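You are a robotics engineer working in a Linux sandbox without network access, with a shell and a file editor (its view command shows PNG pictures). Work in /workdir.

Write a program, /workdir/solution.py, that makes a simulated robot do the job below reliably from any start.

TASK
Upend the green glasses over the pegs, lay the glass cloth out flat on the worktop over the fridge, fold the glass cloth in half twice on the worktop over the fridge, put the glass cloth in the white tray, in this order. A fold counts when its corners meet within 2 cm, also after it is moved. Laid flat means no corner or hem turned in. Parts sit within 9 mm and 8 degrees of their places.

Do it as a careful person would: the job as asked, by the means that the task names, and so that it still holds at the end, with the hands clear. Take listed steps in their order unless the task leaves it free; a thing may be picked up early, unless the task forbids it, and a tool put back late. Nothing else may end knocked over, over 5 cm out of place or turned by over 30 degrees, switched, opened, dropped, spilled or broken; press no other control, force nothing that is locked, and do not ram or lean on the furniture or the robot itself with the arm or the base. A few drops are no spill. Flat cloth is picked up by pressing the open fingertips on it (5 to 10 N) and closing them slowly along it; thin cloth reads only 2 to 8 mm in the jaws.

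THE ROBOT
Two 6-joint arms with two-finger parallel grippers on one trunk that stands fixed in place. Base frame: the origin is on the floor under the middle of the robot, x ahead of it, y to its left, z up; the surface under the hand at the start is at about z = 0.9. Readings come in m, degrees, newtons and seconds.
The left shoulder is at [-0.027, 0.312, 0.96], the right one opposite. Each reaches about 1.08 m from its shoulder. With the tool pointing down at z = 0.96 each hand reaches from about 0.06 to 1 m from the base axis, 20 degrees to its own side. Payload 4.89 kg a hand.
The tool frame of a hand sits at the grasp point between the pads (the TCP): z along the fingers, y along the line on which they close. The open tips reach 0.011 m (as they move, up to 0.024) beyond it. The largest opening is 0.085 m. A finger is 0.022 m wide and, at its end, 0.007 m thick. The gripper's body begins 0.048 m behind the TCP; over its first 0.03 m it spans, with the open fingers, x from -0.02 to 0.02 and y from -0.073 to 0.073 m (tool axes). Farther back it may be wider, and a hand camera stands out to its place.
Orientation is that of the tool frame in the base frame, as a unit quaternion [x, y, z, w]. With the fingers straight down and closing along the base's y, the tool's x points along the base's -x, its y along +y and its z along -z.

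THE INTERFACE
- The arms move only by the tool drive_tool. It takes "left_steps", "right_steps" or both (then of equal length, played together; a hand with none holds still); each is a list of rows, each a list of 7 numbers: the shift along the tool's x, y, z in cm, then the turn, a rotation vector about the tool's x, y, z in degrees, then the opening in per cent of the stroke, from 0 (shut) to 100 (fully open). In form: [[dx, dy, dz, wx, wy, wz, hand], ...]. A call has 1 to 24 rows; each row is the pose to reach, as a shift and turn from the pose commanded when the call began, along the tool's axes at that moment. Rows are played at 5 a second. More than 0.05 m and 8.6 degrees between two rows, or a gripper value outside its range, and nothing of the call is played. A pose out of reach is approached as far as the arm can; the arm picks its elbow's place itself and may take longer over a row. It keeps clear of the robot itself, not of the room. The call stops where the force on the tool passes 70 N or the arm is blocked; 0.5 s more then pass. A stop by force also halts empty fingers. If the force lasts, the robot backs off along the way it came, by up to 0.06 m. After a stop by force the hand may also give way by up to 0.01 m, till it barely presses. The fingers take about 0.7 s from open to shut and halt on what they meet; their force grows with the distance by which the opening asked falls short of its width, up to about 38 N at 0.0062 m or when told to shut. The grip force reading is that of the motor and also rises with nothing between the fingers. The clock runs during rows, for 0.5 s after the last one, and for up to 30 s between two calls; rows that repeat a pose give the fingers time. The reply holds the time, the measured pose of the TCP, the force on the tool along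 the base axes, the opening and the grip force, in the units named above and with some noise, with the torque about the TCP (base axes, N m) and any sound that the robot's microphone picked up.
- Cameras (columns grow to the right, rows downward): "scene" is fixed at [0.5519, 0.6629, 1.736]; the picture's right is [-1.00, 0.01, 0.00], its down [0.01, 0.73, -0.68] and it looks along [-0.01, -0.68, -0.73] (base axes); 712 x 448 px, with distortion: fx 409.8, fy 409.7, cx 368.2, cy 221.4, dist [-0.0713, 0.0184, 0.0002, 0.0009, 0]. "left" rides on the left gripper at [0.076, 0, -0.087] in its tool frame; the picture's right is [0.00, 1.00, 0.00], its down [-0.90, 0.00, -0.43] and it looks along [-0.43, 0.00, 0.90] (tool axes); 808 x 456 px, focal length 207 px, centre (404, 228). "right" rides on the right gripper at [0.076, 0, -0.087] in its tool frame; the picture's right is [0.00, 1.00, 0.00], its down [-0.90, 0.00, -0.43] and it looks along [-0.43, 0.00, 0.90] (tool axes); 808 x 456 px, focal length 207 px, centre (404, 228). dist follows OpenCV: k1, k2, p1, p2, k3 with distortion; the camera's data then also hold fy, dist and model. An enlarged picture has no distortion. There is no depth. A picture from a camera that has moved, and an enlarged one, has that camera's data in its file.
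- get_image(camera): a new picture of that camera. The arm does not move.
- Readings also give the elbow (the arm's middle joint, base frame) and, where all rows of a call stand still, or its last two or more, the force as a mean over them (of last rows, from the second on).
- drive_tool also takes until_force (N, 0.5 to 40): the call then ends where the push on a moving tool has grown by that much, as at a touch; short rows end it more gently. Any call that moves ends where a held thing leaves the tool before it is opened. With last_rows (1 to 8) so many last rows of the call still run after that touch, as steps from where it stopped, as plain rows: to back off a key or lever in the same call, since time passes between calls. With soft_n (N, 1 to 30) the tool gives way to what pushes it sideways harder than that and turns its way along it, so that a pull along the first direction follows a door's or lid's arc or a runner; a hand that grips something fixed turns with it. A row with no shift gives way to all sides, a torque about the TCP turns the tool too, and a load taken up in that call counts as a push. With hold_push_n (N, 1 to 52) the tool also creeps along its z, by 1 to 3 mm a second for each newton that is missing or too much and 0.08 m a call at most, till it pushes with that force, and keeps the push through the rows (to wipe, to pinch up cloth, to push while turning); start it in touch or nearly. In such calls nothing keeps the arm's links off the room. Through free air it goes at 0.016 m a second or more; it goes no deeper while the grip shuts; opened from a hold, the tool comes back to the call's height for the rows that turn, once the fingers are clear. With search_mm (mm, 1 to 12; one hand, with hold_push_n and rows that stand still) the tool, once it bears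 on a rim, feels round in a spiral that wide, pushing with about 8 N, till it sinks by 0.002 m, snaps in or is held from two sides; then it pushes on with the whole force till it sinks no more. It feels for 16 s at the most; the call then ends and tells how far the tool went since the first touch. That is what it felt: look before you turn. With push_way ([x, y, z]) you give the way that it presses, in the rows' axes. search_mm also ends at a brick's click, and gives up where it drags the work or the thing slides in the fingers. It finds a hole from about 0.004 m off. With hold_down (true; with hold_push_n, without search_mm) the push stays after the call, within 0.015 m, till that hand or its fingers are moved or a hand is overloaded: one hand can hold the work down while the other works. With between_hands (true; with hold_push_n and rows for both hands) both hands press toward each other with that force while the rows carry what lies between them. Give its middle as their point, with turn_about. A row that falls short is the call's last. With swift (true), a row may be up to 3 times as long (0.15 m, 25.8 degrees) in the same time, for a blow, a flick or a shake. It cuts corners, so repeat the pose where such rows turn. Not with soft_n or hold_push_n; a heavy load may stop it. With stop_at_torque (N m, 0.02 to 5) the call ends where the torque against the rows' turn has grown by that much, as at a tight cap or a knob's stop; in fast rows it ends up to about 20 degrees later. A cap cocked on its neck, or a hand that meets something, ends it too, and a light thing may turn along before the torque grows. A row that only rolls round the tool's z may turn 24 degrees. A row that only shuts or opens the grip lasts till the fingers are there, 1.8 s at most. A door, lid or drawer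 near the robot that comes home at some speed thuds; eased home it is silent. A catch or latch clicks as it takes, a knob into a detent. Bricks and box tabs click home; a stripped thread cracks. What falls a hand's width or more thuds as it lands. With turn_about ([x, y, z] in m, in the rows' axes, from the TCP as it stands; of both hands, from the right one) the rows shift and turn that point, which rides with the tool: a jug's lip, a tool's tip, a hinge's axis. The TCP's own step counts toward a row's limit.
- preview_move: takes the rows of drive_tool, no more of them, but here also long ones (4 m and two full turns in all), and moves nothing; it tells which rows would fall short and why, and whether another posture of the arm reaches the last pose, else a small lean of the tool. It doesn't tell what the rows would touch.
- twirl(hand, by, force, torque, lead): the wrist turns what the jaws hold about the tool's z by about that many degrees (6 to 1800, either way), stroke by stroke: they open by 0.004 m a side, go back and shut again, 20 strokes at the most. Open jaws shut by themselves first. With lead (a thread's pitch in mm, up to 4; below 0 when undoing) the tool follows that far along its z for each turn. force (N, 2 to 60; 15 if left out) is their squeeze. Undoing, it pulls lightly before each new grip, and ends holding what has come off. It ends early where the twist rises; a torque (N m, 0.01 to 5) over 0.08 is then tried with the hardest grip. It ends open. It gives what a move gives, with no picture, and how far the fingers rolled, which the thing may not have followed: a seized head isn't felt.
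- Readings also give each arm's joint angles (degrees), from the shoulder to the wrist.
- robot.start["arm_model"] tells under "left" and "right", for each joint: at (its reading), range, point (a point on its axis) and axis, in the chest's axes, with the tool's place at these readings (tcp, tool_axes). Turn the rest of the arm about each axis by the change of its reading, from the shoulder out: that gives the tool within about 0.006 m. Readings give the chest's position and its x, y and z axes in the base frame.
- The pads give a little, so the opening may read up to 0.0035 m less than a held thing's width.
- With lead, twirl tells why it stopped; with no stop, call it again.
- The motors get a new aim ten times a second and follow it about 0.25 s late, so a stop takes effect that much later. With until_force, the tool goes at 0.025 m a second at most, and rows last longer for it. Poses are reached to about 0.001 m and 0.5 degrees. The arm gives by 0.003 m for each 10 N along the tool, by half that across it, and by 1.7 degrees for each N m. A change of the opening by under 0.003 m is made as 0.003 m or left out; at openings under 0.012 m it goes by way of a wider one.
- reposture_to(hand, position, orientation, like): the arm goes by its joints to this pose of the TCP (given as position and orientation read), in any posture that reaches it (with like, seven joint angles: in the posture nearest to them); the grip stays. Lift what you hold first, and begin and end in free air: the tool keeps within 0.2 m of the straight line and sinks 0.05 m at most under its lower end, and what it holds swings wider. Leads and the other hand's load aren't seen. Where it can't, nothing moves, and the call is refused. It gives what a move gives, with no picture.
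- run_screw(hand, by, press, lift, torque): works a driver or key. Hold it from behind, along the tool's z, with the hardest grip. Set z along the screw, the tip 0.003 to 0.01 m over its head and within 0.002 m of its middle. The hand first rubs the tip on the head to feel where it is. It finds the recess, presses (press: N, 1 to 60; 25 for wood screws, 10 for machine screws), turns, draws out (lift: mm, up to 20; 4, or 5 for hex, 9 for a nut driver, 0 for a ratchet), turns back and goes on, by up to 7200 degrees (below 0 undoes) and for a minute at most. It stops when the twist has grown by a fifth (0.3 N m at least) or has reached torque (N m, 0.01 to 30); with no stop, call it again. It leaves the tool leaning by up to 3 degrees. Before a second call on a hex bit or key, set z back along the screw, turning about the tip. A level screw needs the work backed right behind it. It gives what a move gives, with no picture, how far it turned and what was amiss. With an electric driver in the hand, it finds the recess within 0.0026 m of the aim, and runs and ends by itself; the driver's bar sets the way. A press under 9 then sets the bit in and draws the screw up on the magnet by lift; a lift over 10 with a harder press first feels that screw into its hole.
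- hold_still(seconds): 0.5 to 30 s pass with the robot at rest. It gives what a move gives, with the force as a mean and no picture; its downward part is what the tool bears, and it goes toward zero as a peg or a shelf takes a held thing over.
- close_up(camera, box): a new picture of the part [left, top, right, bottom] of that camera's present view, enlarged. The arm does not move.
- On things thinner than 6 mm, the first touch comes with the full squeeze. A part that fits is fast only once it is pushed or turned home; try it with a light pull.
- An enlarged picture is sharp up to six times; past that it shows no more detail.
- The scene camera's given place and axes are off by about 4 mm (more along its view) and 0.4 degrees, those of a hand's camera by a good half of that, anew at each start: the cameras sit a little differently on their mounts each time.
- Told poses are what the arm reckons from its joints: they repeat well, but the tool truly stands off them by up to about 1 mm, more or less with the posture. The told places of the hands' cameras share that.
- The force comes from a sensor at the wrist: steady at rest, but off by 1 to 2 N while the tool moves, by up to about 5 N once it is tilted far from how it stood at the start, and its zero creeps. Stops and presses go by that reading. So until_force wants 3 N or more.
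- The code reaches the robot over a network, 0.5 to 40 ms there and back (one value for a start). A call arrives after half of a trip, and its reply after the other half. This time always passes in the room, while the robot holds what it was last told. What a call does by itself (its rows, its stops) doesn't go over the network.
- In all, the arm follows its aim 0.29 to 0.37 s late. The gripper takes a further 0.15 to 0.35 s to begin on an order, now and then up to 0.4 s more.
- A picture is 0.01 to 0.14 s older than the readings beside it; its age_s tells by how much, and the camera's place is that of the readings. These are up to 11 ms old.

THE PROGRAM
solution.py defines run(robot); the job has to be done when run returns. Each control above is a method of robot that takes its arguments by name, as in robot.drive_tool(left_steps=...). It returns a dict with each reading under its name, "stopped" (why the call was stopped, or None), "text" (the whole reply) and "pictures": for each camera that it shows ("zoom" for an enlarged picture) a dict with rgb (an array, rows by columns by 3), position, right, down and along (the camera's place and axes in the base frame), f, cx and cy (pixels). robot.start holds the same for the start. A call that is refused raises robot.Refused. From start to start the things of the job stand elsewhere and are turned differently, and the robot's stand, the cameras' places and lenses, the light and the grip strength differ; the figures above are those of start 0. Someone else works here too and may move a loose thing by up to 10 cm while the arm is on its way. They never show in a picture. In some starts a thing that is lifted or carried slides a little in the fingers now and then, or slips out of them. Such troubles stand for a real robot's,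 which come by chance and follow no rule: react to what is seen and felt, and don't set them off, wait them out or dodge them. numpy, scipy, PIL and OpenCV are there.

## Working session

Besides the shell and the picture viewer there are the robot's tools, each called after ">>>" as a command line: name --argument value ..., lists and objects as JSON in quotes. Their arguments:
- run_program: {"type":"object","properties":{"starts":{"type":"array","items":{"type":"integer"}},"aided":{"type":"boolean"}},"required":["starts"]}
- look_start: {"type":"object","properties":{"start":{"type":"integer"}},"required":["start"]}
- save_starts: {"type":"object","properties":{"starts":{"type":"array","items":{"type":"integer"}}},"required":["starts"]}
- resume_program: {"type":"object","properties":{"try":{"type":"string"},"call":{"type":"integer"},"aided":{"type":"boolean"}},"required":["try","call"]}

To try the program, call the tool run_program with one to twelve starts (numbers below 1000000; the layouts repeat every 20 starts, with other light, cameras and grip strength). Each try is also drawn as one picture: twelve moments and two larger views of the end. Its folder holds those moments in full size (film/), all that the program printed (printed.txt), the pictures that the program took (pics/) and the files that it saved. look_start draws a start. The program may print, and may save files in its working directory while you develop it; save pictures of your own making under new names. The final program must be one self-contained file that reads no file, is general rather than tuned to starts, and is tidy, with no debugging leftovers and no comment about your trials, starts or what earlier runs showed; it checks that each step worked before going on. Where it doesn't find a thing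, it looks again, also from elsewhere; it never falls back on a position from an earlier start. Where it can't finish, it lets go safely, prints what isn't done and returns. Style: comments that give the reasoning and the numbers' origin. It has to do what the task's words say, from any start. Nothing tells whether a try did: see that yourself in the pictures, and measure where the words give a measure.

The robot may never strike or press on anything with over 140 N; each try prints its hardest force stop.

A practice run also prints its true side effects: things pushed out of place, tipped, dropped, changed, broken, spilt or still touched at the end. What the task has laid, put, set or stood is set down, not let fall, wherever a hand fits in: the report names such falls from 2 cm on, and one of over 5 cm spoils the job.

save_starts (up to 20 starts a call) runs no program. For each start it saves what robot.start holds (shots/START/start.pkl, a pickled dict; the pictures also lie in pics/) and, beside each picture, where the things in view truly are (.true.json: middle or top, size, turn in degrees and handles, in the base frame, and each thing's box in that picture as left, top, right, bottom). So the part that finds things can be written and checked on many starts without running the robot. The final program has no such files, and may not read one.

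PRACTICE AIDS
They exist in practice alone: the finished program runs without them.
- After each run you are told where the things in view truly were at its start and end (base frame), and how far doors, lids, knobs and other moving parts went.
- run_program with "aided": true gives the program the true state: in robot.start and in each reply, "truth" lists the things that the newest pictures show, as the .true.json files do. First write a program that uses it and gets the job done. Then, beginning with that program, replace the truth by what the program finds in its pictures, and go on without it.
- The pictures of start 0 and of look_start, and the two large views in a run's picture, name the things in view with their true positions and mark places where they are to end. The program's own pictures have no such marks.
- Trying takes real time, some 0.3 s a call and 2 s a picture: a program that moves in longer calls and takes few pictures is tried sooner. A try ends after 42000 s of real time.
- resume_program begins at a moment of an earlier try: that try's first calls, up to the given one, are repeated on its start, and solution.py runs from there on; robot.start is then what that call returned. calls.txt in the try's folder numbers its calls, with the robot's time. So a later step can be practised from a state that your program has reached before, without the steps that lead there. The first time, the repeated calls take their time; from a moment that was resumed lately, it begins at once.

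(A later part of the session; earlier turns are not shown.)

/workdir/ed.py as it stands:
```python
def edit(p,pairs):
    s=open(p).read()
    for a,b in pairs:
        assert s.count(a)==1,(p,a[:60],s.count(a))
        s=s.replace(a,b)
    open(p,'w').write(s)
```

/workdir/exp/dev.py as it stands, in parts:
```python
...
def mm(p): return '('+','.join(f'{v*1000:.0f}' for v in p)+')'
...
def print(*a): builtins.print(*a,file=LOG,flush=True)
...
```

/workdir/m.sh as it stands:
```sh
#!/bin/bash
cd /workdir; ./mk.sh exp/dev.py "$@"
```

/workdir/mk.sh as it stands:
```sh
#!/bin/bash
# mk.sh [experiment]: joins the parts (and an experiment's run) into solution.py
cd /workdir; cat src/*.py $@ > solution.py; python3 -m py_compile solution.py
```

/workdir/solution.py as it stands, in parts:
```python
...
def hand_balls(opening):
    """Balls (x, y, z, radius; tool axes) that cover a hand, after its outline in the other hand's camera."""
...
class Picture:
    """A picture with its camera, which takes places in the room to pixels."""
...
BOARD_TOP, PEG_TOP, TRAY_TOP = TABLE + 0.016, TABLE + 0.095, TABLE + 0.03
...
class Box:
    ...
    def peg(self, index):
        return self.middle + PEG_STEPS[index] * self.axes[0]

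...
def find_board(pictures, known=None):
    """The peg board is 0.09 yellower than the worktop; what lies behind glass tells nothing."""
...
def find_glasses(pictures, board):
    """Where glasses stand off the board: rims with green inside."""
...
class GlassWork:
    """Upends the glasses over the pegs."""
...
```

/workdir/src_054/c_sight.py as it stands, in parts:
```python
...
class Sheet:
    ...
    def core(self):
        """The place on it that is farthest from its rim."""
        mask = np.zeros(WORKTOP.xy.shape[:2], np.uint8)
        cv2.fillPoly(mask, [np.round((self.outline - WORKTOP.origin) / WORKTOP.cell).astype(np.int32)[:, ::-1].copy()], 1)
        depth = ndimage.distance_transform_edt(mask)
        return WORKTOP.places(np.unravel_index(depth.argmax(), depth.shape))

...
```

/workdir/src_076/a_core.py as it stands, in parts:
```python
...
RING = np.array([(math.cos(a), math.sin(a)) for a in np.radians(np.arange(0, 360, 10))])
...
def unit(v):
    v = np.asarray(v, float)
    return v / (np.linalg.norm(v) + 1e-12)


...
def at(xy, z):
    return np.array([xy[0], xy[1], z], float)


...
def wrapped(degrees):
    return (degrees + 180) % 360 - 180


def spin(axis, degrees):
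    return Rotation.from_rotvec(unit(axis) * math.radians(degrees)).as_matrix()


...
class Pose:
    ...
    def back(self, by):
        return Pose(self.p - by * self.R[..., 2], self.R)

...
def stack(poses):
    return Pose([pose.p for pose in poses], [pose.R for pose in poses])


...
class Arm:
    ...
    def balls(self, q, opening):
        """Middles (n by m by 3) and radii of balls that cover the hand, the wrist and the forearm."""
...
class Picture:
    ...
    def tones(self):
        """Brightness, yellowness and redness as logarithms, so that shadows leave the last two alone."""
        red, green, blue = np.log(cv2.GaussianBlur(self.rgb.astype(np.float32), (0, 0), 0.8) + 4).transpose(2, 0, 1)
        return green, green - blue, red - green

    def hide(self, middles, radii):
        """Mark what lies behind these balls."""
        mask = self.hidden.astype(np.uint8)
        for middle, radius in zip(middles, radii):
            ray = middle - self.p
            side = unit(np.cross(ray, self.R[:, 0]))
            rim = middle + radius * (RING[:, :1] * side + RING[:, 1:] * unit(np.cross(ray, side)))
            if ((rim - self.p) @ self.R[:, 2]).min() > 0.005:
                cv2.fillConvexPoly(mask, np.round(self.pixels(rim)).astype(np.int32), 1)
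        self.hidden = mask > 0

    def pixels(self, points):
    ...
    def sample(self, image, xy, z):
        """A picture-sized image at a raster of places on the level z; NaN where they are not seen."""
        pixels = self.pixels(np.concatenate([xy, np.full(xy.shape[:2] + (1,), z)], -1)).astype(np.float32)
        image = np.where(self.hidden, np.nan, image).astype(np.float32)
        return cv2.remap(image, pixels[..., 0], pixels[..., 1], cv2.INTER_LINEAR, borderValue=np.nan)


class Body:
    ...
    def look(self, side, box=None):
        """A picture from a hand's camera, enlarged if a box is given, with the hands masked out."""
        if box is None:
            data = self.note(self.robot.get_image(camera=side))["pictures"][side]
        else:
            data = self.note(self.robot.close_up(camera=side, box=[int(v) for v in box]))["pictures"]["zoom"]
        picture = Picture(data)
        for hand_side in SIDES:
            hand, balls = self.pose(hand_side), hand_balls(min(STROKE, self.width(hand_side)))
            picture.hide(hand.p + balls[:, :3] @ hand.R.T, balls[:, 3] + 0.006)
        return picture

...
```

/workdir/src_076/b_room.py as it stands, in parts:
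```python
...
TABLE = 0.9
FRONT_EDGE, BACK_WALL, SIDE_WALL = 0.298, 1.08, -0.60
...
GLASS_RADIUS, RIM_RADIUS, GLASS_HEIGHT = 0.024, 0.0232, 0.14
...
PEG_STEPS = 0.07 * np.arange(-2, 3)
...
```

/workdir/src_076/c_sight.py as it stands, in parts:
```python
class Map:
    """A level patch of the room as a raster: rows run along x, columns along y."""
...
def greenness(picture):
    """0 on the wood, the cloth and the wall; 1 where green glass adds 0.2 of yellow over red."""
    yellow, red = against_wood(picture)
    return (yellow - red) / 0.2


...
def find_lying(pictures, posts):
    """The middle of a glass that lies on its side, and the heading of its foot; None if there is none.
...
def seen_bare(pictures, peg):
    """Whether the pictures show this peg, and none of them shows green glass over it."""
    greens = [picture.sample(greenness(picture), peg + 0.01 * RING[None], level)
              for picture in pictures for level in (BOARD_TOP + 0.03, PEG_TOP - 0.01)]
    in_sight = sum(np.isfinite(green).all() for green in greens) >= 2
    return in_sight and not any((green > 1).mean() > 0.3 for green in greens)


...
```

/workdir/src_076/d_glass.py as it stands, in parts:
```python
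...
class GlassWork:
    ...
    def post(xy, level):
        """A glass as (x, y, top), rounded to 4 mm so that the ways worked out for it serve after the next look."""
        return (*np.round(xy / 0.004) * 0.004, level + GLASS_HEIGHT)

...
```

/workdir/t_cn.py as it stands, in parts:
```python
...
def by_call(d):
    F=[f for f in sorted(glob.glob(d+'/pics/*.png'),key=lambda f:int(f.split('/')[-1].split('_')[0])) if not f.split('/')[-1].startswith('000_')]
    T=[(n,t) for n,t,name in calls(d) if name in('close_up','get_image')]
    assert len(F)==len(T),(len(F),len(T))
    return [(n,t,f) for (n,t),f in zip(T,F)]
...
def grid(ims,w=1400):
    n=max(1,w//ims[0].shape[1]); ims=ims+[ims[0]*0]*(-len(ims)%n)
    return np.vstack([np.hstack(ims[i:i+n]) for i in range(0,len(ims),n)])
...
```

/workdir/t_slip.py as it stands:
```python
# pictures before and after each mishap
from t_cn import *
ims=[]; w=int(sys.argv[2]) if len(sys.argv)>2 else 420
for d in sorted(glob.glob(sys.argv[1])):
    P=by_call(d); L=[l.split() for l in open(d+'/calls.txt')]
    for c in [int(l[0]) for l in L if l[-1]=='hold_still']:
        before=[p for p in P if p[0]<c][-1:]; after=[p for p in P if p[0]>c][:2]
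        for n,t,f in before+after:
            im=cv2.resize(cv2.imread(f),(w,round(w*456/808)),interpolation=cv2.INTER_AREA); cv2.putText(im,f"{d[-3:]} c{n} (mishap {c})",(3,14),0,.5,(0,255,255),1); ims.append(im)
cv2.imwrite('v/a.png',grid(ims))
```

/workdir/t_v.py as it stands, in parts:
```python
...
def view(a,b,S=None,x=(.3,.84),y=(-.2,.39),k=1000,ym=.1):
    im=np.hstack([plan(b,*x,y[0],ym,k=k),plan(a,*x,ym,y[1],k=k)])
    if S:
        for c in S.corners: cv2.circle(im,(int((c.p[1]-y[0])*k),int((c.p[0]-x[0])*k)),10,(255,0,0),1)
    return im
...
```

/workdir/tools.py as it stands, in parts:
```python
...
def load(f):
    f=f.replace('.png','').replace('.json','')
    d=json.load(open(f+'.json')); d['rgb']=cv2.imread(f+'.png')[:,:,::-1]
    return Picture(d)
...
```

View /workdir/v/a.png

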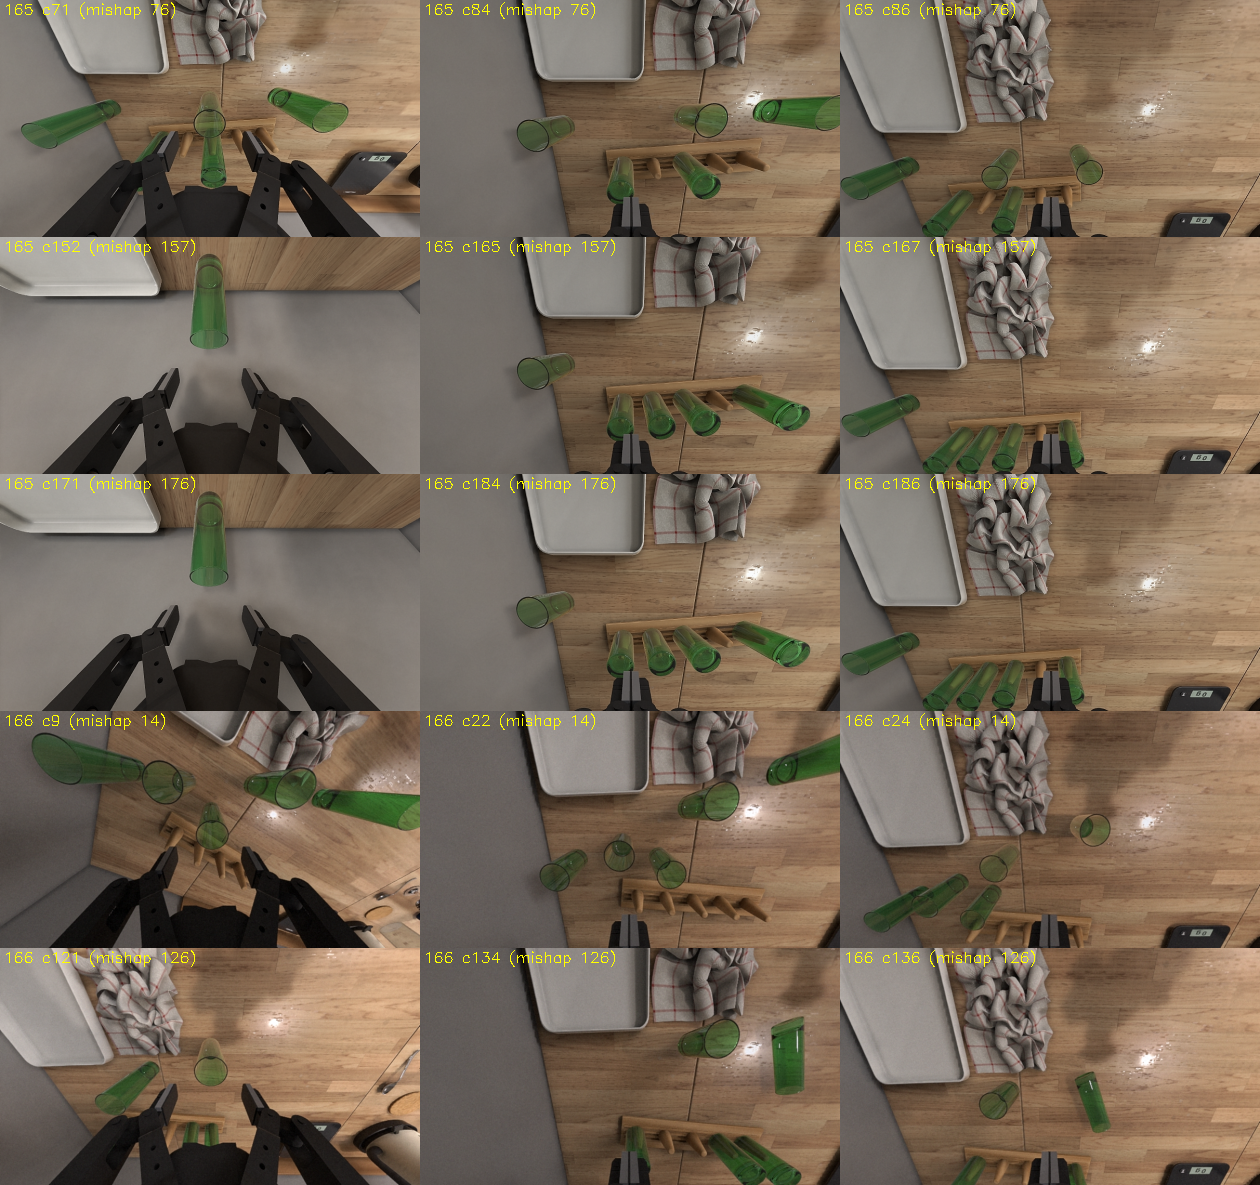

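```bash
cd /workdir && sed -n '1,57p;104,215p' src/c_sight.py; python t_slip.py 'runs/072_start158' 640; cat runs/072_start158/printed.txt
```

```text
class Map:
    """A level patch of the room as a raster: rows run along x, columns along y."""

    def __init__(self, xs, ys, cell=0.001):
        self.origin, self.cell = np.array([xs[0], ys[0]], float), cell
        self.xy = np.stack(np.meshgrid(np.arange(*xs, cell), np.arange(*ys, cell), indexing="ij"), -1)

    @classmethod
    def around(cls, xy, half, cell=0.001):
        return cls((xy[0] - half, xy[0] + half), (xy[1] - half, xy[1] + half), cell)

    def places(self, cells):
        return self.origin + self.cell * np.asarray(cells, float)

    def disc(self, radius):
        size = 2 * round(radius / self.cell) + 1
        return cv2.getStructuringElement(cv2.MORPH_ELLIPSE, (size, size))


# The wood's grain reads up to 0.3 in paleness, the cloth in the shade 0.55.
CLOTH_LIKE = 0.44
SAMPLES = Map((FRONT_EDGE + 0.02, 0.98), (-0.56, 0.38), 0.005).xy


def against_wood(picture):
    """How much yellower and how much redder than the bare worktop each pixel is, whatever the light's colour."""
    yellow, red = [picture.sample(tone, SAMPLES, TABLE) for tone in picture.tones[1:]]
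    # The wood is the reddest large surface; the cloth may cover more than half of what is seen.
    wood = red >= np.nanpercentile(red, 65) if np.isfinite(red).any() else np.ones(red.shape, bool)
    return picture.tones[1] - np.median(yellow[wood]), picture.tones[2] - np.median(red[wood])


def paleness(picture):
    """0 on the wood and about 1 on the cloth and the tray, which are 0.25 less yellow."""
    return against_wood(picture)[0] / -0.25


def clothness(picture):
    """Paleness without the lamps' sheen, which adds white to the wood's yellow where the cloth covers it up."""
    pale, light = paleness(picture), np.exp(2.2 * picture.tones[0])
    seen = picture.sample(pale, SAMPLES, TABLE)
    white = np.median(seen[seen > 0.75]) if (seen > 0.75).any() else 1.0
    yellow = (light * (1 - np.exp(2.2 * 0.25 * (pale - white)))).astype(np.float32)
    # The sheen is up to 0.1 rad across; round it the wood shows how much yellow the light gives there.
    window = np.ones((int(0.2 * picture.K[0, 0]) | 1,) * 2, np.uint8)
    wood = np.maximum(cv2.dilate(cv2.GaussianBlur(yellow, (0, 0), 3), window), 0.3 * light)
    return np.where(yellow > 0.55 * wood, 0, pale)


def greenness(picture):
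    """0 on the wood, the cloth and the wall; 1 where green glass adds 0.2 of yellow over red."""
    yellow, red = against_wood(picture)
    return (yellow - red) / 0.2



def find_board(pictures, known=None):
    """The peg board is 0.09 yellower than the worktop; what lies behind glass tells nothing."""
    views = []
    for picture in pictures:
        yellow, red = against_wood(picture)
        views.append((picture, np.where(red < -0.1, np.nan, np.clip(yellow / 0.09, 0, 1))))
    return find_box(views, BOARD, Map((0.55, 1.06), (-0.6, 0.15), 0.004), range(-130, -49, 4), known)


def find_tray(pictures, known=None):
    views = [(picture, np.clip(paleness(picture), 0, 1)) for picture in pictures]
    return find_box(views, TRAY, Map((FRONT_EDGE, 0.85), (SIDE_WALL, -0.15), 0.004), range(-32, 33, 4), known)


def rims(picture, area):
    """How well a glass's rim fits at each place: a thin dark ring, 0.14 m over the worktop."""
    dark = np.minimum(cv2.morphologyEx(picture.tones[0], cv2.MORPH_BLACKHAT, np.ones((7, 7), np.uint8)) / 0.12, 1)
    dark = np.nan_to_num(picture.sample(dark, area.xy, TABLE + GLASS_HEIGHT))
    # The camera's place is only known to a few millimetres, which makes the ring up to 1 mm larger or smaller.
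    radii = RIM_RADIUS + np.arange(-0.0015, 0.0016, 0.0005)
    on = [ring_mean(dark, radius - 0.0007, radius + 0.0007) for radius in radii]
    return np.max(on, 0) - (ring_mean(dark, 0.016, 0.0195) + ring_mean(dark, 0.027, 0.03)) / 2


def ring_mean(plan, inner, outer):
    """The mean over a ring round each place of a millimetre raster."""
    radius = np.hypot(*np.mgrid[-30:31, -30:31]) / 1000
    ring = ((radius >= inner) & (radius < outer)).astype(np.float32)
    return cv2.filter2D(plan, -1, ring / ring.sum(), borderType=cv2.BORDER_CONSTANT)


def find_glasses(pictures, board):
    """Where glasses stand off the board: rims with green inside."""
    area, found = Map((0.4, 0.9), (SIDE_WALL, 0.15)), []
    for picture in pictures:
        fit = rims(picture, area)
        green = np.nan_to_num(picture.sample(np.clip(greenness(picture), 0, 2), area.xy, TABLE + GLASS_HEIGHT))
        peaks = (fit > 0.5) & (fit == ndimage.maximum_filter(fit, 31))
        for cell in np.argwhere(peaks & (ring_mean(green, 0, RIM_RADIUS) > 0.4)):
            if not board.covers(area.places(cell), 0.012):
                found.append((fit[tuple(cell)], area.places(cell)))
    glasses = []
    for fit, xy in sorted(found, key=lambda item: -item[0]):
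        if all(norm(xy - other) > 2 * GLASS_RADIUS - 0.004 for other in glasses):
            glasses.append(xy)
    return glasses


def find_lying(pictures, posts):
    """The middle of a glass that lies on its side, and the heading of its foot; None if there is none.

    It is what all pictures show green at the level of its axis, apart from the upright glasses in `posts`.
    """
    area, level = Map((FRONT_EDGE, BACK_WALL), (SIDE_WALL, 0.4), 0.002), TABLE + GLASS_RADIUS
    upright = [at(post, z) for post in posts for z in np.arange(TABLE, post[2], 0.01)]
    for picture in pictures:
        picture.hide(upright, [GLASS_RADIUS + 0.004] * len(upright))
    green = np.fmin.reduce([picture.sample(greenness(picture), area.xy, level) for picture in pictures]) > 0.8
    green = cv2.morphologyEx(green.astype(np.uint8), cv2.MORPH_CLOSE, area.disc(0.008))
    outline = outline_of(cv2.morphologyEx(green, cv2.MORPH_OPEN, area.disc(0.012)), area)
    if outline is None:
        return None
    middle, size, angle = cv2.minAreaRect(outline.astype(np.float32))
    print("   lying", mm(middle), mm(size))  # dev
    if not (0.11 < max(size) < 0.21 and min(size) < 0.08):
        return None
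    # The thick foot makes that end the darker one.
    angle += 90 * (size[1] > size[0])
    end = Map((0.048, 0.068), (-0.016, 0.017), 0.002).xy @ spin(Z, angle)[:2, :2].T
    lighter = 0.0
    for picture in pictures:
        ahead, behind = [picture.sample(picture.tones[0], middle + sign * end, level) for sign in (1, -1)]
        lighter += np.nan_to_num(ahead - behind).mean()
    print("   lighter", round(lighter / len(pictures), 2))  # dev
    return np.array(middle), wrapped(angle + 180 * (lighter > 0))


def seen_bare(pictures, peg):
    """Whether the pictures show this peg, and none of them shows green glass over it."""
    greens = [picture.sample(greenness(picture), peg + 0.01 * RING[None], level)
              for picture in pictures for level in (BOARD_TOP + 0.03, PEG_TOP - 0.01)]
    in_sight = sum(np.isfinite(green).all() for green in greens) >= 2
    return in_sight and not any((green > 1).mean() > 0.3 for green in greens)


def find_rim(picture, xy):
    """The middle of a rim within 12 mm of this place, or None."""
    area = Map.around(xy, 0.045)
    fit = np.where(np.linalg.norm(area.xy - xy, axis=-1) < 0.012, rims(picture, area), 0)
    return area.places(np.unravel_index(fit.argmax(), fit.shape)) if fit.max() > 0.38 else None


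def outline_of(mask, area):
    """The outline of a mask's largest patch, anticlockwise from above, in metres."""
    contours = cv2.findContours(mask.astype(np.uint8), cv2.RETR_EXTERNAL, cv2.CHAIN_APPROX_NONE)[0]
    if not contours:
        return None
    points = area.places(max(contours, key=cv2.contourArea)[:, 0, ::-1])
    return points if cv2.contourArea(points.astype(np.float32), True) > 0 else points[::-1]


def line_through(points):
    along_x, along_y, x, y = cv2.fitLine(points.astype(np.float32), cv2.DIST_L1, 0, 1e-4, 1e-3).ravel()
    return np.array([x, y], float), np.array([along_x, along_y], float)


def cross(a, b):
    return a[..., 0] * b[..., 1] - a[..., 1] * b[..., 0]


class Corner:
Going on with the glasses, though the right hand holds no glass.
Going on with the glasses, though the right hand holds no glass.
Stopped, as 4 of 5 glasses are on the pegs. Not done: upending the glasses; laying the cloth flat and folding it; the second fold; putting the cloth in the tray.
```

View /workdir/v/a.png

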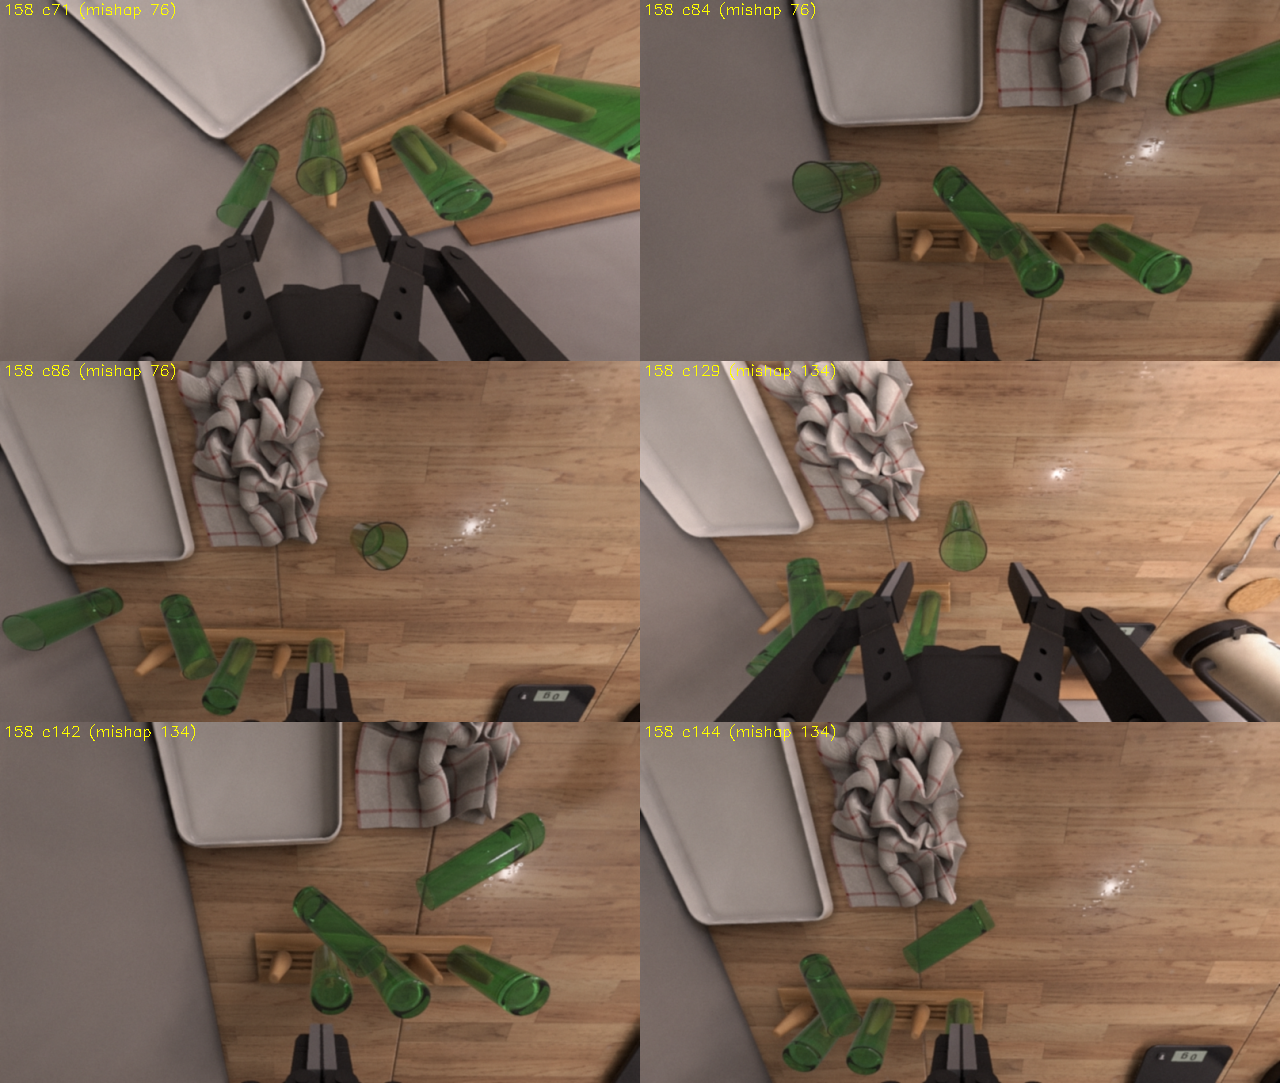

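```bash
cd /workdir && python - <<'E'
import re
s=open('src/c_sight.py').read()
a=s.index('def find_lying('); b=s.index('def seen_bare(')
new='''class Fallen:
    """A glass in any pose: its middle, and the heading and the slope of its axis."""

    def __init__(self, x, y, z, yaw, slope):
        self.middle, self.yaw, self.slope = np.array([x, y, z]), yaw, slope
        self.axis, self.across, self.back = (spin(Z, yaw) @ spin(Y, -slope)).T
        self.core = self.middle + np.linspace(-0.06, 0.06, 13)[:, None] * self.axis
        # From two cameras' errors, heights come out up to 8 mm off.
        self.flat = self.core[:, 2].max() < TABLE + GLASS_RADIUS + 0.01

    def cover(self, views, margin=0.0):
        """For each of the views (picture, image), the image's sum over the silhouette, as a share of its side view."""
        rim = self.middle + (GLASS_RADIUS + margin) * RING @ [self.across, self.back]
        rims = np.concatenate([rim + sign * (GLASS_HEIGHT / 2 + margin) * self.axis for sign in (1, -1)])
        shares = []
        for picture, image in views:
            outline = cv2.convexHull(np.clip(16 * picture.pixels(rims), -1e5, 1e5).astype(np.int32))
            mask = cv2.fillConvexPoly(np.zeros(image.shape, np.uint8), outline, 1, shift=4)
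            pixel = (self.middle - picture.p) @ picture.R[:, 2] / picture.K[0, 0]
            slant = unit(self.middle - picture.p) @ picture.R[:, 2]
            shares.append(cv2.mean(image, mask)[0] * cv2.countNonZero(mask) * pixel ** 2 * slant)
        return np.array(shares) / (2 * GLASS_RADIUS * GLASS_HEIGHT)

    def fitted(self, views):
        """The pose near this one that is green inside, is not green just outside, and stays over the worktop."""
        def misfit(pose):
            glass = Fallen(*pose)
            sunk = max(TABLE + GLASS_RADIUS * abs(glass.back[2]) - glass.core[:, 2].min(), 0)
            return np.sum(glass.cover(views, 0.005) - 2 * glass.cover(views)) + 200 * sunk

        pose = np.r_[self.middle, self.yaw, self.slope]
        for size in (1.0, 0.4):
            simplex = pose + size * np.eye(6, 5) * (0.01, 0.01, 0.01, 12, 12)
            pose = optimize.minimize(misfit, pose, method="Nelder-Mead",
                                     options={"initial_simplex": simplex, "maxfev": 120}).x
        return Fallen(*pose)

    def foot(self, pictures):
        """The heading of a flat glass's foot, which is thick and so makes that end the darker one."""
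        end = Map((0.048, 0.068), (-0.016, 0.017), 0.002).xy @ spin(Z, self.yaw)[:2, :2].T
        lighter = 0.0
        for picture in pictures:
            ahead, behind = [picture.sample(picture.tones[0], self.middle[:2] + sign * end, self.middle[2])
                             for sign in (1, -1)]
            lighter += np.nan_to_num(ahead - behind).mean()
        print("   lighter", round(lighter / len(pictures), 2))  # dev
        return wrapped(self.yaw + 180 * (lighter > 0))


def stray_green(pictures, posts, fallen):
    """Views that are 1 on green glass and -1 off it; 0 where a hand or one of the known glasses is."""
    known = [at(post, z) for post in posts for z in np.arange(TABLE + 0.01, post[2], 0.01)]
    known += [place for glass in fallen for place in glass.core]
    return [(picture, np.where(picture.behind(known, [GLASS_RADIUS + 0.003] * len(known)), 0,
                               np.clip((greenness(picture) - 0.7) / 0.3, -1, 1)).astype(np.float32))
            for picture in pictures]


def find_fallen(pictures, posts):
    """The glasses other than the upright ones in `posts`: rods that all pictures show green."""
    area, found = Map((FRONT_EDGE, BACK_WALL), (SIDE_WALL, 0.4), 0.008), []
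    origin = at(area.origin, TABLE + GLASS_RADIUS)
    angles = list(itertools.product(range(0, 360, 15), (0, 12, 25, 40, 55, 70, 90)))
    rods = np.array([Fallen(0, 0, 0, *pair).core[1::2] for pair in angles]) / area.cell
    while len(posts) + len(found) < len(PEG_STEPS):
        views = stray_green(pictures, posts, found)
        votes = np.nan_to_num([[picture.sample(image, area.xy, origin[2] + level * area.cell)
                                for level in range(18)] for picture, image in views])
        # One picture that shows no green at a place outweighs three that do.
        green = ndimage.gaussian_filter(np.minimum(votes, 3 * votes).sum(0).transpose(1, 2, 0), (1, 1, 0))
        cells = np.argwhere(green > 0.5)
        if not len(cells):
            break
        cells = cells[::1 + len(cells) // 3000]
        fit = ndimage.map_coordinates(green, (cells[:, None, None] + rods).T, order=1, cval=-9).mean(0)
        rod, cell = np.unravel_index(fit.argmax(), fit.shape)
        glass = Fallen(*(origin + area.cell * cells[cell]), *angles[rod]).fitted(views)
        print("   fallen", mm(glass.middle), round(glass.yaw), round(glass.slope), glass.cover(views))  # dev
        if np.sort(glass.cover(views))[-2] < 0.3:
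            break
        found.append(glass)
    # Where two glasses overlap in a picture, each is placed better once the other is known.
    return [glass.fitted(stray_green(pictures, posts, set(found) - {glass})) for glass in found]


'''
open('src/c_sight.py','w').write(s[:a]+new+s[b:])
from ed import edit
edit('src/a_core.py',[('''    def hide(self, middles, radii):
        """Mark what lies behind these balls."""''','''    def behind(self, middles, radii):
        """The pixels that are hidden, or would be by these balls."""'''),("        self.hidden = mask > 0\n","        return mask > 0\n"),
("picture.hide(hand.p + balls[:, :3] @ hand.R.T, balls[:, 3] + 0.006)","picture.hidden = picture.behind(hand.p + balls[:, :3] @ hand.R.T, balls[:, 3] + 0.006)")])
E
grep -n "\.hide(" src/*.py; sed -n 1,40p t_cn.py; python -c "
import json;d=json.load(open('/workdir/shots/0/pics/000_right.true.json'));print([t for t in d['things'] if 'juice' in t['name']][0]); print({k:v for k,v in d.items() if k!='things'})"
```

```text
# pictures of a run by call number
from t_c1 import *
def by_call(d):
    F=[f for f in sorted(glob.glob(d+'/pics/*.png'),key=lambda f:int(f.split('/')[-1].split('_')[0])) if not f.split('/')[-1].startswith('000_')]
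    T=[(n,t) for n,t,name in calls(d) if name in('close_up','get_image')]
    assert len(F)==len(T),(len(F),len(T))
    return [(n,t,f) for (n,t),f in zip(T,F)]
def surveys_of(d):
    P=by_call(d); out=[]
    for (n,t,f),(m,u,g) in zip(P,P[1:]):
        if m==n+1 and 'zoom' in f and 'zoom' in g:
            a=json.load(open(f[:-4]+'.json'))['position']; b=json.load(open(g[:-4]+'.json'))['position']
            if a[2]>1.3 and b[2]>1.29 and abs(a[1]-.21)<.02: out.append((n,t,[f,g]))
    return out
def top(fs,k=int(__import__("os").environ.get("K",400))):
    a,b=pair(fs); im=np.hstack([plan(b,.27,.8,-.3,0,k=k),plan(a,.27,.8,0,.4,k=k)])
    return np.clip(im*(150/np.percentile(im,95)*1.35),0,255).astype(np.uint8)
def grid(ims,w=1400):
    n=max(1,w//ims[0].shape[1]); ims=ims+[ims[0]*0]*(-len(ims)%n)
    return np.vstack([np.hstack(ims[i:i+n]) for i in range(0,len(ims),n)])
if __name__=='__main__':
    ims=[]
    for s in eval(sys.argv[2]):
        d=glob.glob(f'runs/{int(sys.argv[1]):03d}_start{s}')[0]
        for i,(n,t,fs) in enumerate(surveys_of(d)):
            if i not in eval(sys.argv[3]): continue
            im=top(fs); S=sheet_of(fs,s); cv2.putText(im,f"{s} c{n} {t:.0f}s",(3,14),0,.5,(0,255,255),1); ims.append(im)
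            if S: sys.stderr.write(f"{s} c{n} {t:.0f} {S.share:.3f} {np.round(S.sides*1000)} n{len(S.corners)} slant {S.slant()*1000:.0f}\n")
    cv2.imwrite('v/a.png',grid(ims))
{'name': 'green juice glass', 'centre': [0.638, -0.128, 0.97], 'size': [0.048, 0.048, 0.14], 'yaw': -93.0, 'tilt': 0, 'foot_top_z': [0.9, 1.04], 'box': [518, 238, 593, 304]}
{'time_s': 0.0}
```

```bash
cd /workdir && ./m.sh; sed -n 1,25p t_c1.py | cut -c1-220; cat > t_fa.py <<'E'
from t_cn import *
import solution,time,builtins
solution.print=builtins.print
def pic(f):
    d=json.load(open(f[:-4]+'.json')); d['rgb']=cv2.imread(f)[:,:,::-1]; p=Picture(d)
    cam=np.array([[0,1,0],[-.9,0,-.43],[-.43,0,.9]]); cam=np.array([unit(c) for c in cam]).T
    R=p.R@cam.T; P=p.p-R@[.076,0,-.087]; b=hand_balls(0); p.hidden=p.behind(P+b[:,:3]@R.T,b[:,3]+.006); return p
def draw(ps,G,w=460):
    ims=[]
    for p in ps:
        im=p.rgb[:,:,::-1].copy()
        for g in G:
            rim=g.middle+GLASS_RADIUS*RING@[g.across,g.back]; pts=np.concatenate([rim+s*.07*g.axis for s in(1,-1)])
            cv2.polylines(im,[cv2.convexHull(p.pixels(pts).astype(np.int32))],True,(255,0,255),2)
        ims.append(cv2.resize(im,(w,round(w*456/808)),interpolation=cv2.INTER_AREA))
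    return ims
if __name__=='__main__':
    ims=[]
    for d,c,filled in (('072_start158',84,(2,4)),('072_start158',142,(1,2,4)),('076_start166',134,(0,2,3))):
        ps=[pic(f) for n,t,f in by_call('runs/'+d) if c<=n<=c+6]
        board=find_board(ps); st=find_glasses(ps,board); order=np.argsort([board.peg(j)[1] for j in range(5)])
        posts=[GlassWork.post(xy,TABLE) for xy in st]+[GlassWork.post(board.peg(order[j]),BOARD_TOP) for j in filled]
        t=time.process_time(); G=find_fallen(ps,posts); builtins.print(d,len(ps),len(st),round(time.process_time()-t,1),[(mm(g.middle),round(g.yaw),round(g.slope),g.flat,g.flat and round(g.foot(ps))) for g in G]); ims+=draw(ps,G,350)
    cv2.imwrite('v/a.png',grid(ims))
E
python t_fa.py
```

```text
# dataset of corner candidates from all surveys of the flat stage
from tools import *
import re,os
ns['print']=lambda *a:None; ns['mm']=lambda p:''
def calls(d): return [(int(l.split()[0]),float(l.split()[1]),l.split()[3]) for l in open(d+'/calls.txt') if l[0].isdigit()]
def survey_list(d):
    F=[f for f in sorted(glob.glob(d+'/pics/*.png'),key=lambda f:int(f.split('/')[-1].split('_')[0])) if not f.split('/')[-1].startswith('000_')]
    T=[t for n,t,name in calls(d) if name in('close_up','get_image')]
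    FT=list(zip(F,T[len(T)-len(F):])) if len(T)>=len(F) else []
    out=[]
    for l in open(d+'/log.txt'):
        m=re.match(r'(\d+) survey L.* T ([\d.]+) (\(.*?\)) (\(.*?\)) (\(.*?\)) (\(.*?\))',l)
        if not m: continue
        t=int(m.group(1)); C=np.array([eval(m.group(i)) for i in (3,4,5,6)])/1000
        fs=[f for f,tt in FT if t-1.2<=tt<=t+.6 and 'zoom' in f][:2]
        if len(fs)==2: out.append((t,float(m.group(2)),C,fs))
    return out
def pair(fs):
    ps=[load(f) for f in fs]
    hands=[Pose(p.p-down()@np.array([.076,0,-.087]),down()) for p in ps]; balls=hand_balls(0)
    for p in ps:
        for h in hands: p.hide(h.p+balls[:,:3]@h.R.T,balls[:,3]+.006)
    return ps
def sheet_of(fs,s):
    ps=pair(fs); t=truth(s)['tray']; tr=Box(TRAY,*t['centre'][:2],t.get('turn',t.get('yaw')))Traceback (most recent call last):
  File "/workdir/t_fa.py", line 23, in <module>
    t=time.process_time(); G=find_fallen(ps,posts); builtins.print(d,len(ps),len(st),round(time.process_time()-t,1),[(mm(g.middle),round(g.yaw),round(g.slope),g.flat,g.flat and round(g.foot(ps))) for g in G]); ims+=draw(ps,G,350)
                                                                                                                      ^^
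NameError: name 'mm' is not defined
```

View /workdir/v/a.png

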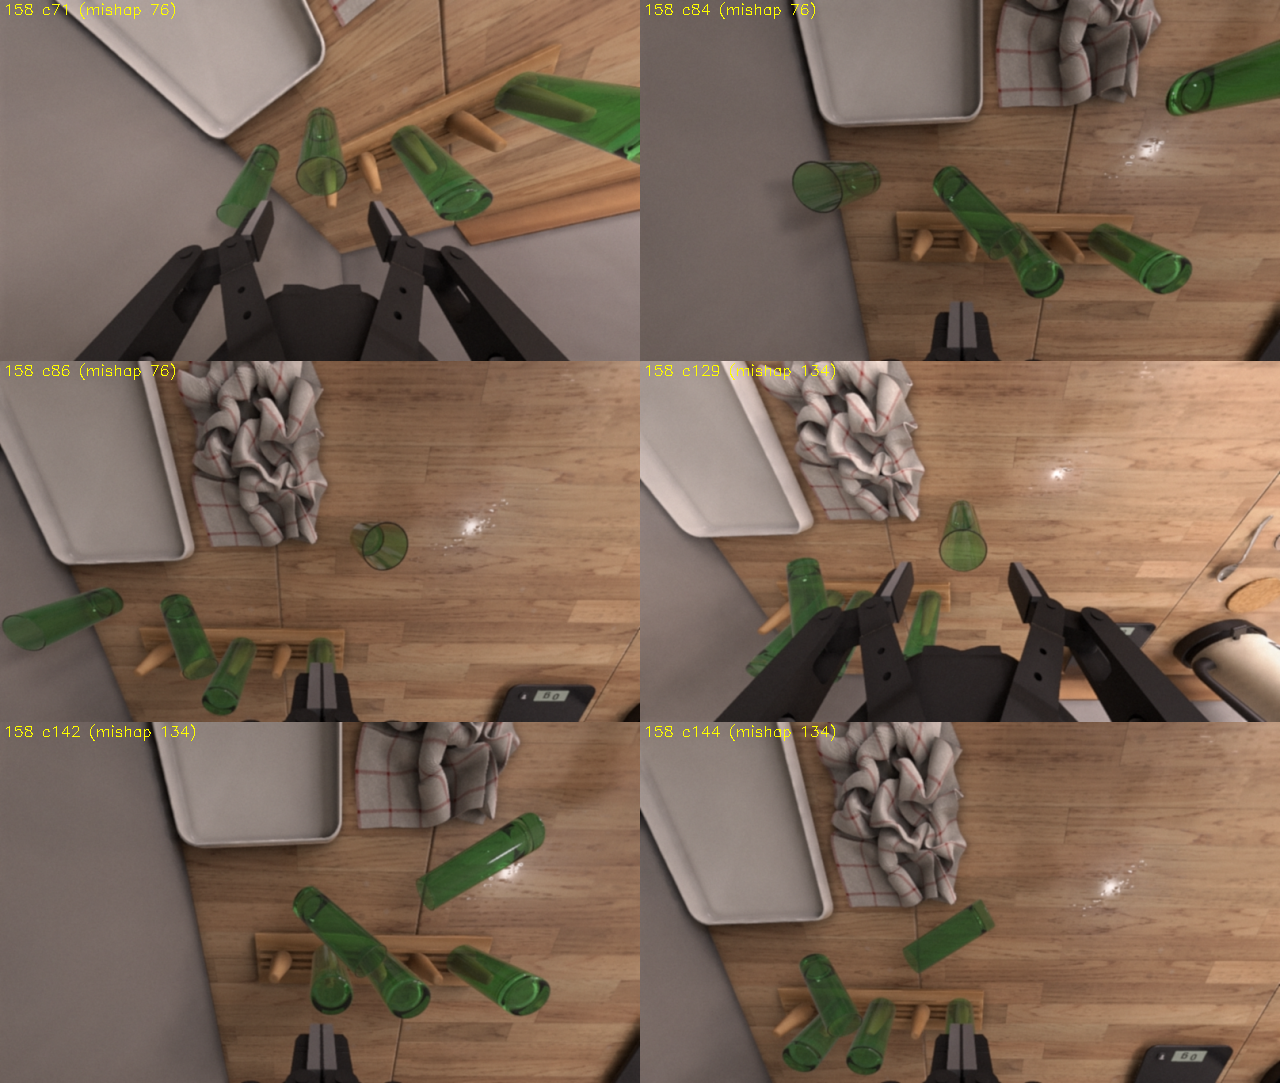

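```bash
cd /workdir && sed -i 's/p\.hide(\(.*\))$/p.hidden=p.behind(\1)/' t_c1.py; sed -i "s/^import solution,time,builtins/import time,builtins/; s/^solution.print=builtins.print/mm=ns['mm']=lambda p:'('+','.join(f'{v*1000:.0f}' for v in p)+')'; ns['print']=builtins.print/" t_fa.py; python t_fa.py
```

```text
   fallen (714,-395,961) 49 46 [0.76900071 0.86286207 0.58169941 0.25427422]
072_start158 4 2 0.8 [('(714,-395,961)', 49, 46, np.False_, np.False_)]
   fallen (635,-209,925) 122 0 [0.88742491 0.97363033 0.94664821 0.93123344]
   fallen (712,-390,959) 54 44 [0.68920392 0.47233504 0.41838243 0.27928592]
   lighter 0.13
072_start158 4 0 1.7 [('(635,-209,925)', 122, 0, np.True_, -58), ('(712,-390,959)', 54, 44, np.False_, np.False_)]
   fallen (667,-86,924) 24 0 [0.94884749 0.98059032 0.98325444 0.95068444]
   lighter 0.01
076_start166 4 1 0.9 [('(666,-86,925)', 24, 0, np.True_, -156)]
```

View /workdir/v/a.png

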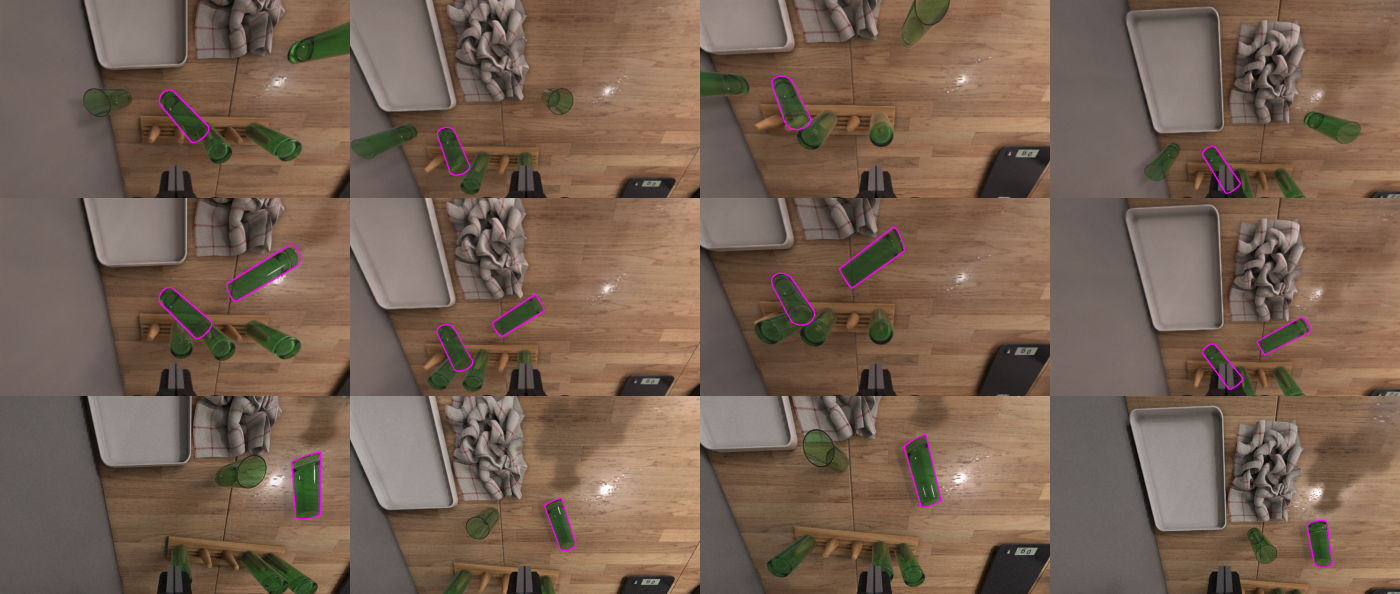

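```bash
cd /workdir && cat > t_fb.py <<'E'
from t_fa import *
ims=[]
for d,c,g in (('072_start158',142,Fallen(.635,-.209,.925,122,0)),('076_start166',134,Fallen(.666,-.086,.925,24,0))):
    for f in [f for n,t,f in by_call('runs/'+d) if n>=c][:5]:
        p=pic(f); xy=g.middle[:2]+Map((-.085,.085),(-.035,.035),.0005).xy@spin(Z,g.yaw)[:2,:2].T
        ims.append(np.nan_to_num(np.stack([p.sample(p.rgb[:,:,k],xy,.924) for k in (2,1,0)],-1)*1.5).clip(0,255).astype(np.uint8))
cv2.imwrite('v/a.png',grid(ims))
E
python t_fb.py
```

```text
(no output)
```

View /workdir/v/a.png

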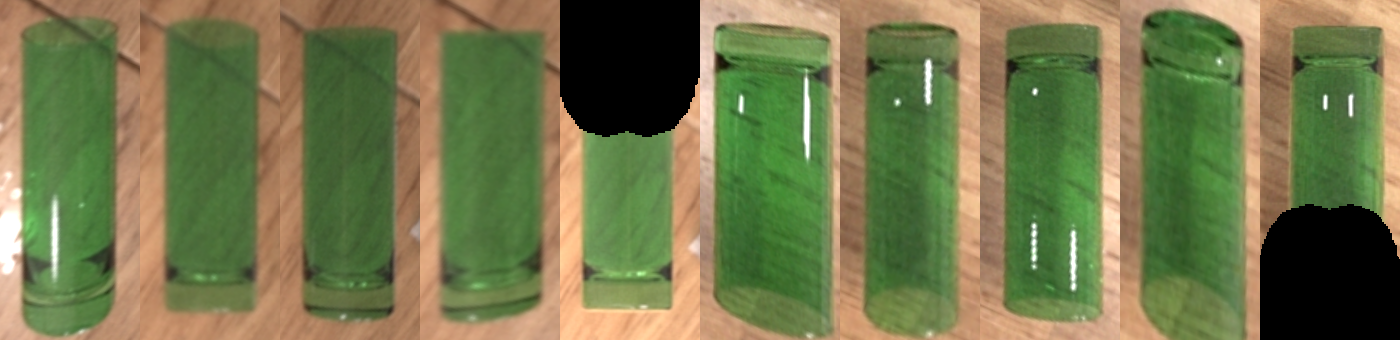

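```bash
cd /workdir && python - <<'E'
s=open('src/c_sight.py').read()
a=s.index('    def foot(self'); b=s.index('def stray_green(')
new='''    def foot(self, pictures):
        """The heading of a flat glass's foot. Its thick base shows as a dark wedge in each flank, 19 mm from the end."""
        flank, depths = Map((0.04, 0.062), (0.011, 0.024)).xy, []
        for picture, signs in itertools.product(pictures, ((1, 1), (1, -1), (-1, 1), (-1, -1))):
            places = self.middle + (flank * signs) @ [self.axis, self.across]
            light = picture.sample(picture.tones[0], places[..., :2], self.middle[2])
            depths.append(np.median(light) - np.percentile(light, 8))
        ahead, behind = np.reshape(depths, (-1, 2, 2)).min(2).T
        print("   wedges", ahead, behind)  # dev
        return wrapped(self.yaw + 180 * (np.nansum(behind - ahead) > 0))


'''
open('src/c_sight.py','w').write(s[:a]+new+s[b:])
E
python t_fa.py | grep -v fallen; cat exp/e44.py; cat t_dry2.py | head -50
```

```text
072_start158 4 2 0.8 [('(714,-395,961)', 49, 46, np.False_, np.False_)]
   wedges [0.393291   0.29333115 0.32862043 0.25309277] [0.03100061 0.03708124 0.05863094 0.02085257]
072_start158 4 0 1.5 [('(635,-209,925)', 122, 0, np.True_, 122), ('(712,-390,959)', 54, 44, np.False_, np.False_)]
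   wedges [0.06604576 0.09088087 0.0626874  0.07730484] [0.24178076 0.24484825 0.40057778 0.19790554]
076_start166 4 1 0.8 [('(666,-86,925)', 24, 0, np.True_, -156)]
import traceback
whole=run; plain_dev=dev
DROP={0:('hang',1,['right']),1:('hang',1,['left','right']),2:('apex',1,['left']),3:('apex',2,['right']),4:('hanging',1,['left']),5:('hang',1,['left'])}
def run(robot):
    n=start_number(robot); VARIANT.update(turns=42); name,count,sides=DROP[n%6]; seen=[0]
    def hooked(b,m='',crops=()):
        plain_dev(b,m,crops)
        if m==name:
            seen[0]+=1
            if seen[0]==count:
                say('DROP',name,count,sides,round(b.last['time'])); b.jaws(6,**{s:.04 for s in sides}); b.jaws(4,**{s:0.0 for s in sides}); plain_dev(b,'dropped')
    globals()['dev']=hooked
    old=ClothWork.finish
    def finish(self):
        print('== flat')
        try: old(self)
        except Exception as e:
            say('TROUBLE',repr(e)[:100],round(self.body.last['time'])); print(traceback.format_exc()[-900:]); print(self.body.last['text'][:300]); dev(self.body,'trouble'); raise
    ClothWork.finish=finish
    whole(robot)
# offline: run the cloth motions on a fake robot that follows every row
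from t_v import *
st=pickle.load(open('shots/0/start.pkl','rb'))
ns['mm']=lambda p:np.round(np.array(list(p))*1000); ns['dev']=lambda *a,**k:None; ns['dev_sheet']=lambda *a:None
class Rb:
    start=st; Refused=KeyError
    def __init__(s): s.B=None
    def preview_move(s,**k): return {'text':'every row is in reach'}
    def drive_tool(s,**k):
        out={'stopped':None}
        for side in SIDES:
            rows=k.get(side+'_steps')
            if not rows: continue
            assert len(rows)<=24; prev=np.zeros(7); A=s.B.aim[side]; q=s.B.joints(side)[None]
            for r in map(np.array,rows):
                d=norm(r[:3]-prev[:3]); t=np.degrees((Rotation.from_rotvec(np.radians(prev[3:6])).inv()*Rotation.from_rotvec(np.radians(r[3:6]))).magnitude())
                if d>5 or t>8.6: print('   ROW',side,round(d,1),round(t,1))
                prev=r; P=A@Pose(r[:3]/100,Rotation.from_rotvec(np.radians(r[3:6])).as_matrix()); q,ok=s.B.arms[side].solve(stack([P]),q)
            if not ok[0]: print('   unsound',side,P.p.round(2),np.degrees(q).round())
            J=np.array(s.B.last[side+'_joint angles']); J[s.B.arms[side].used]=np.degrees(q[0])
            out.update({side+'_position':P.p,side+'_orientation':Rotation.from_matrix(P.R).as_quat(),side+'_width':max(.002,r[6]/100*STROKE),side+'_joint angles':J,side+'_contact_force':[0,0,9]})
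        return out
if __name__=='__main__':
  for s in (32,35):
    n,a,b=surveys(42,s)[1]; S=sheet(a,b,s%20); R=Rb(); B=R.B=Body(R); W=ClothWork(B,None,[]); W.withdraw(); B.look=lambda *a:None; W.sharpened=lambda c,p,r:c
    W.stretch=lambda *a:None
    print(s,W.spread(W.neighbours(S),PLEAT)); W.withdraw()
```

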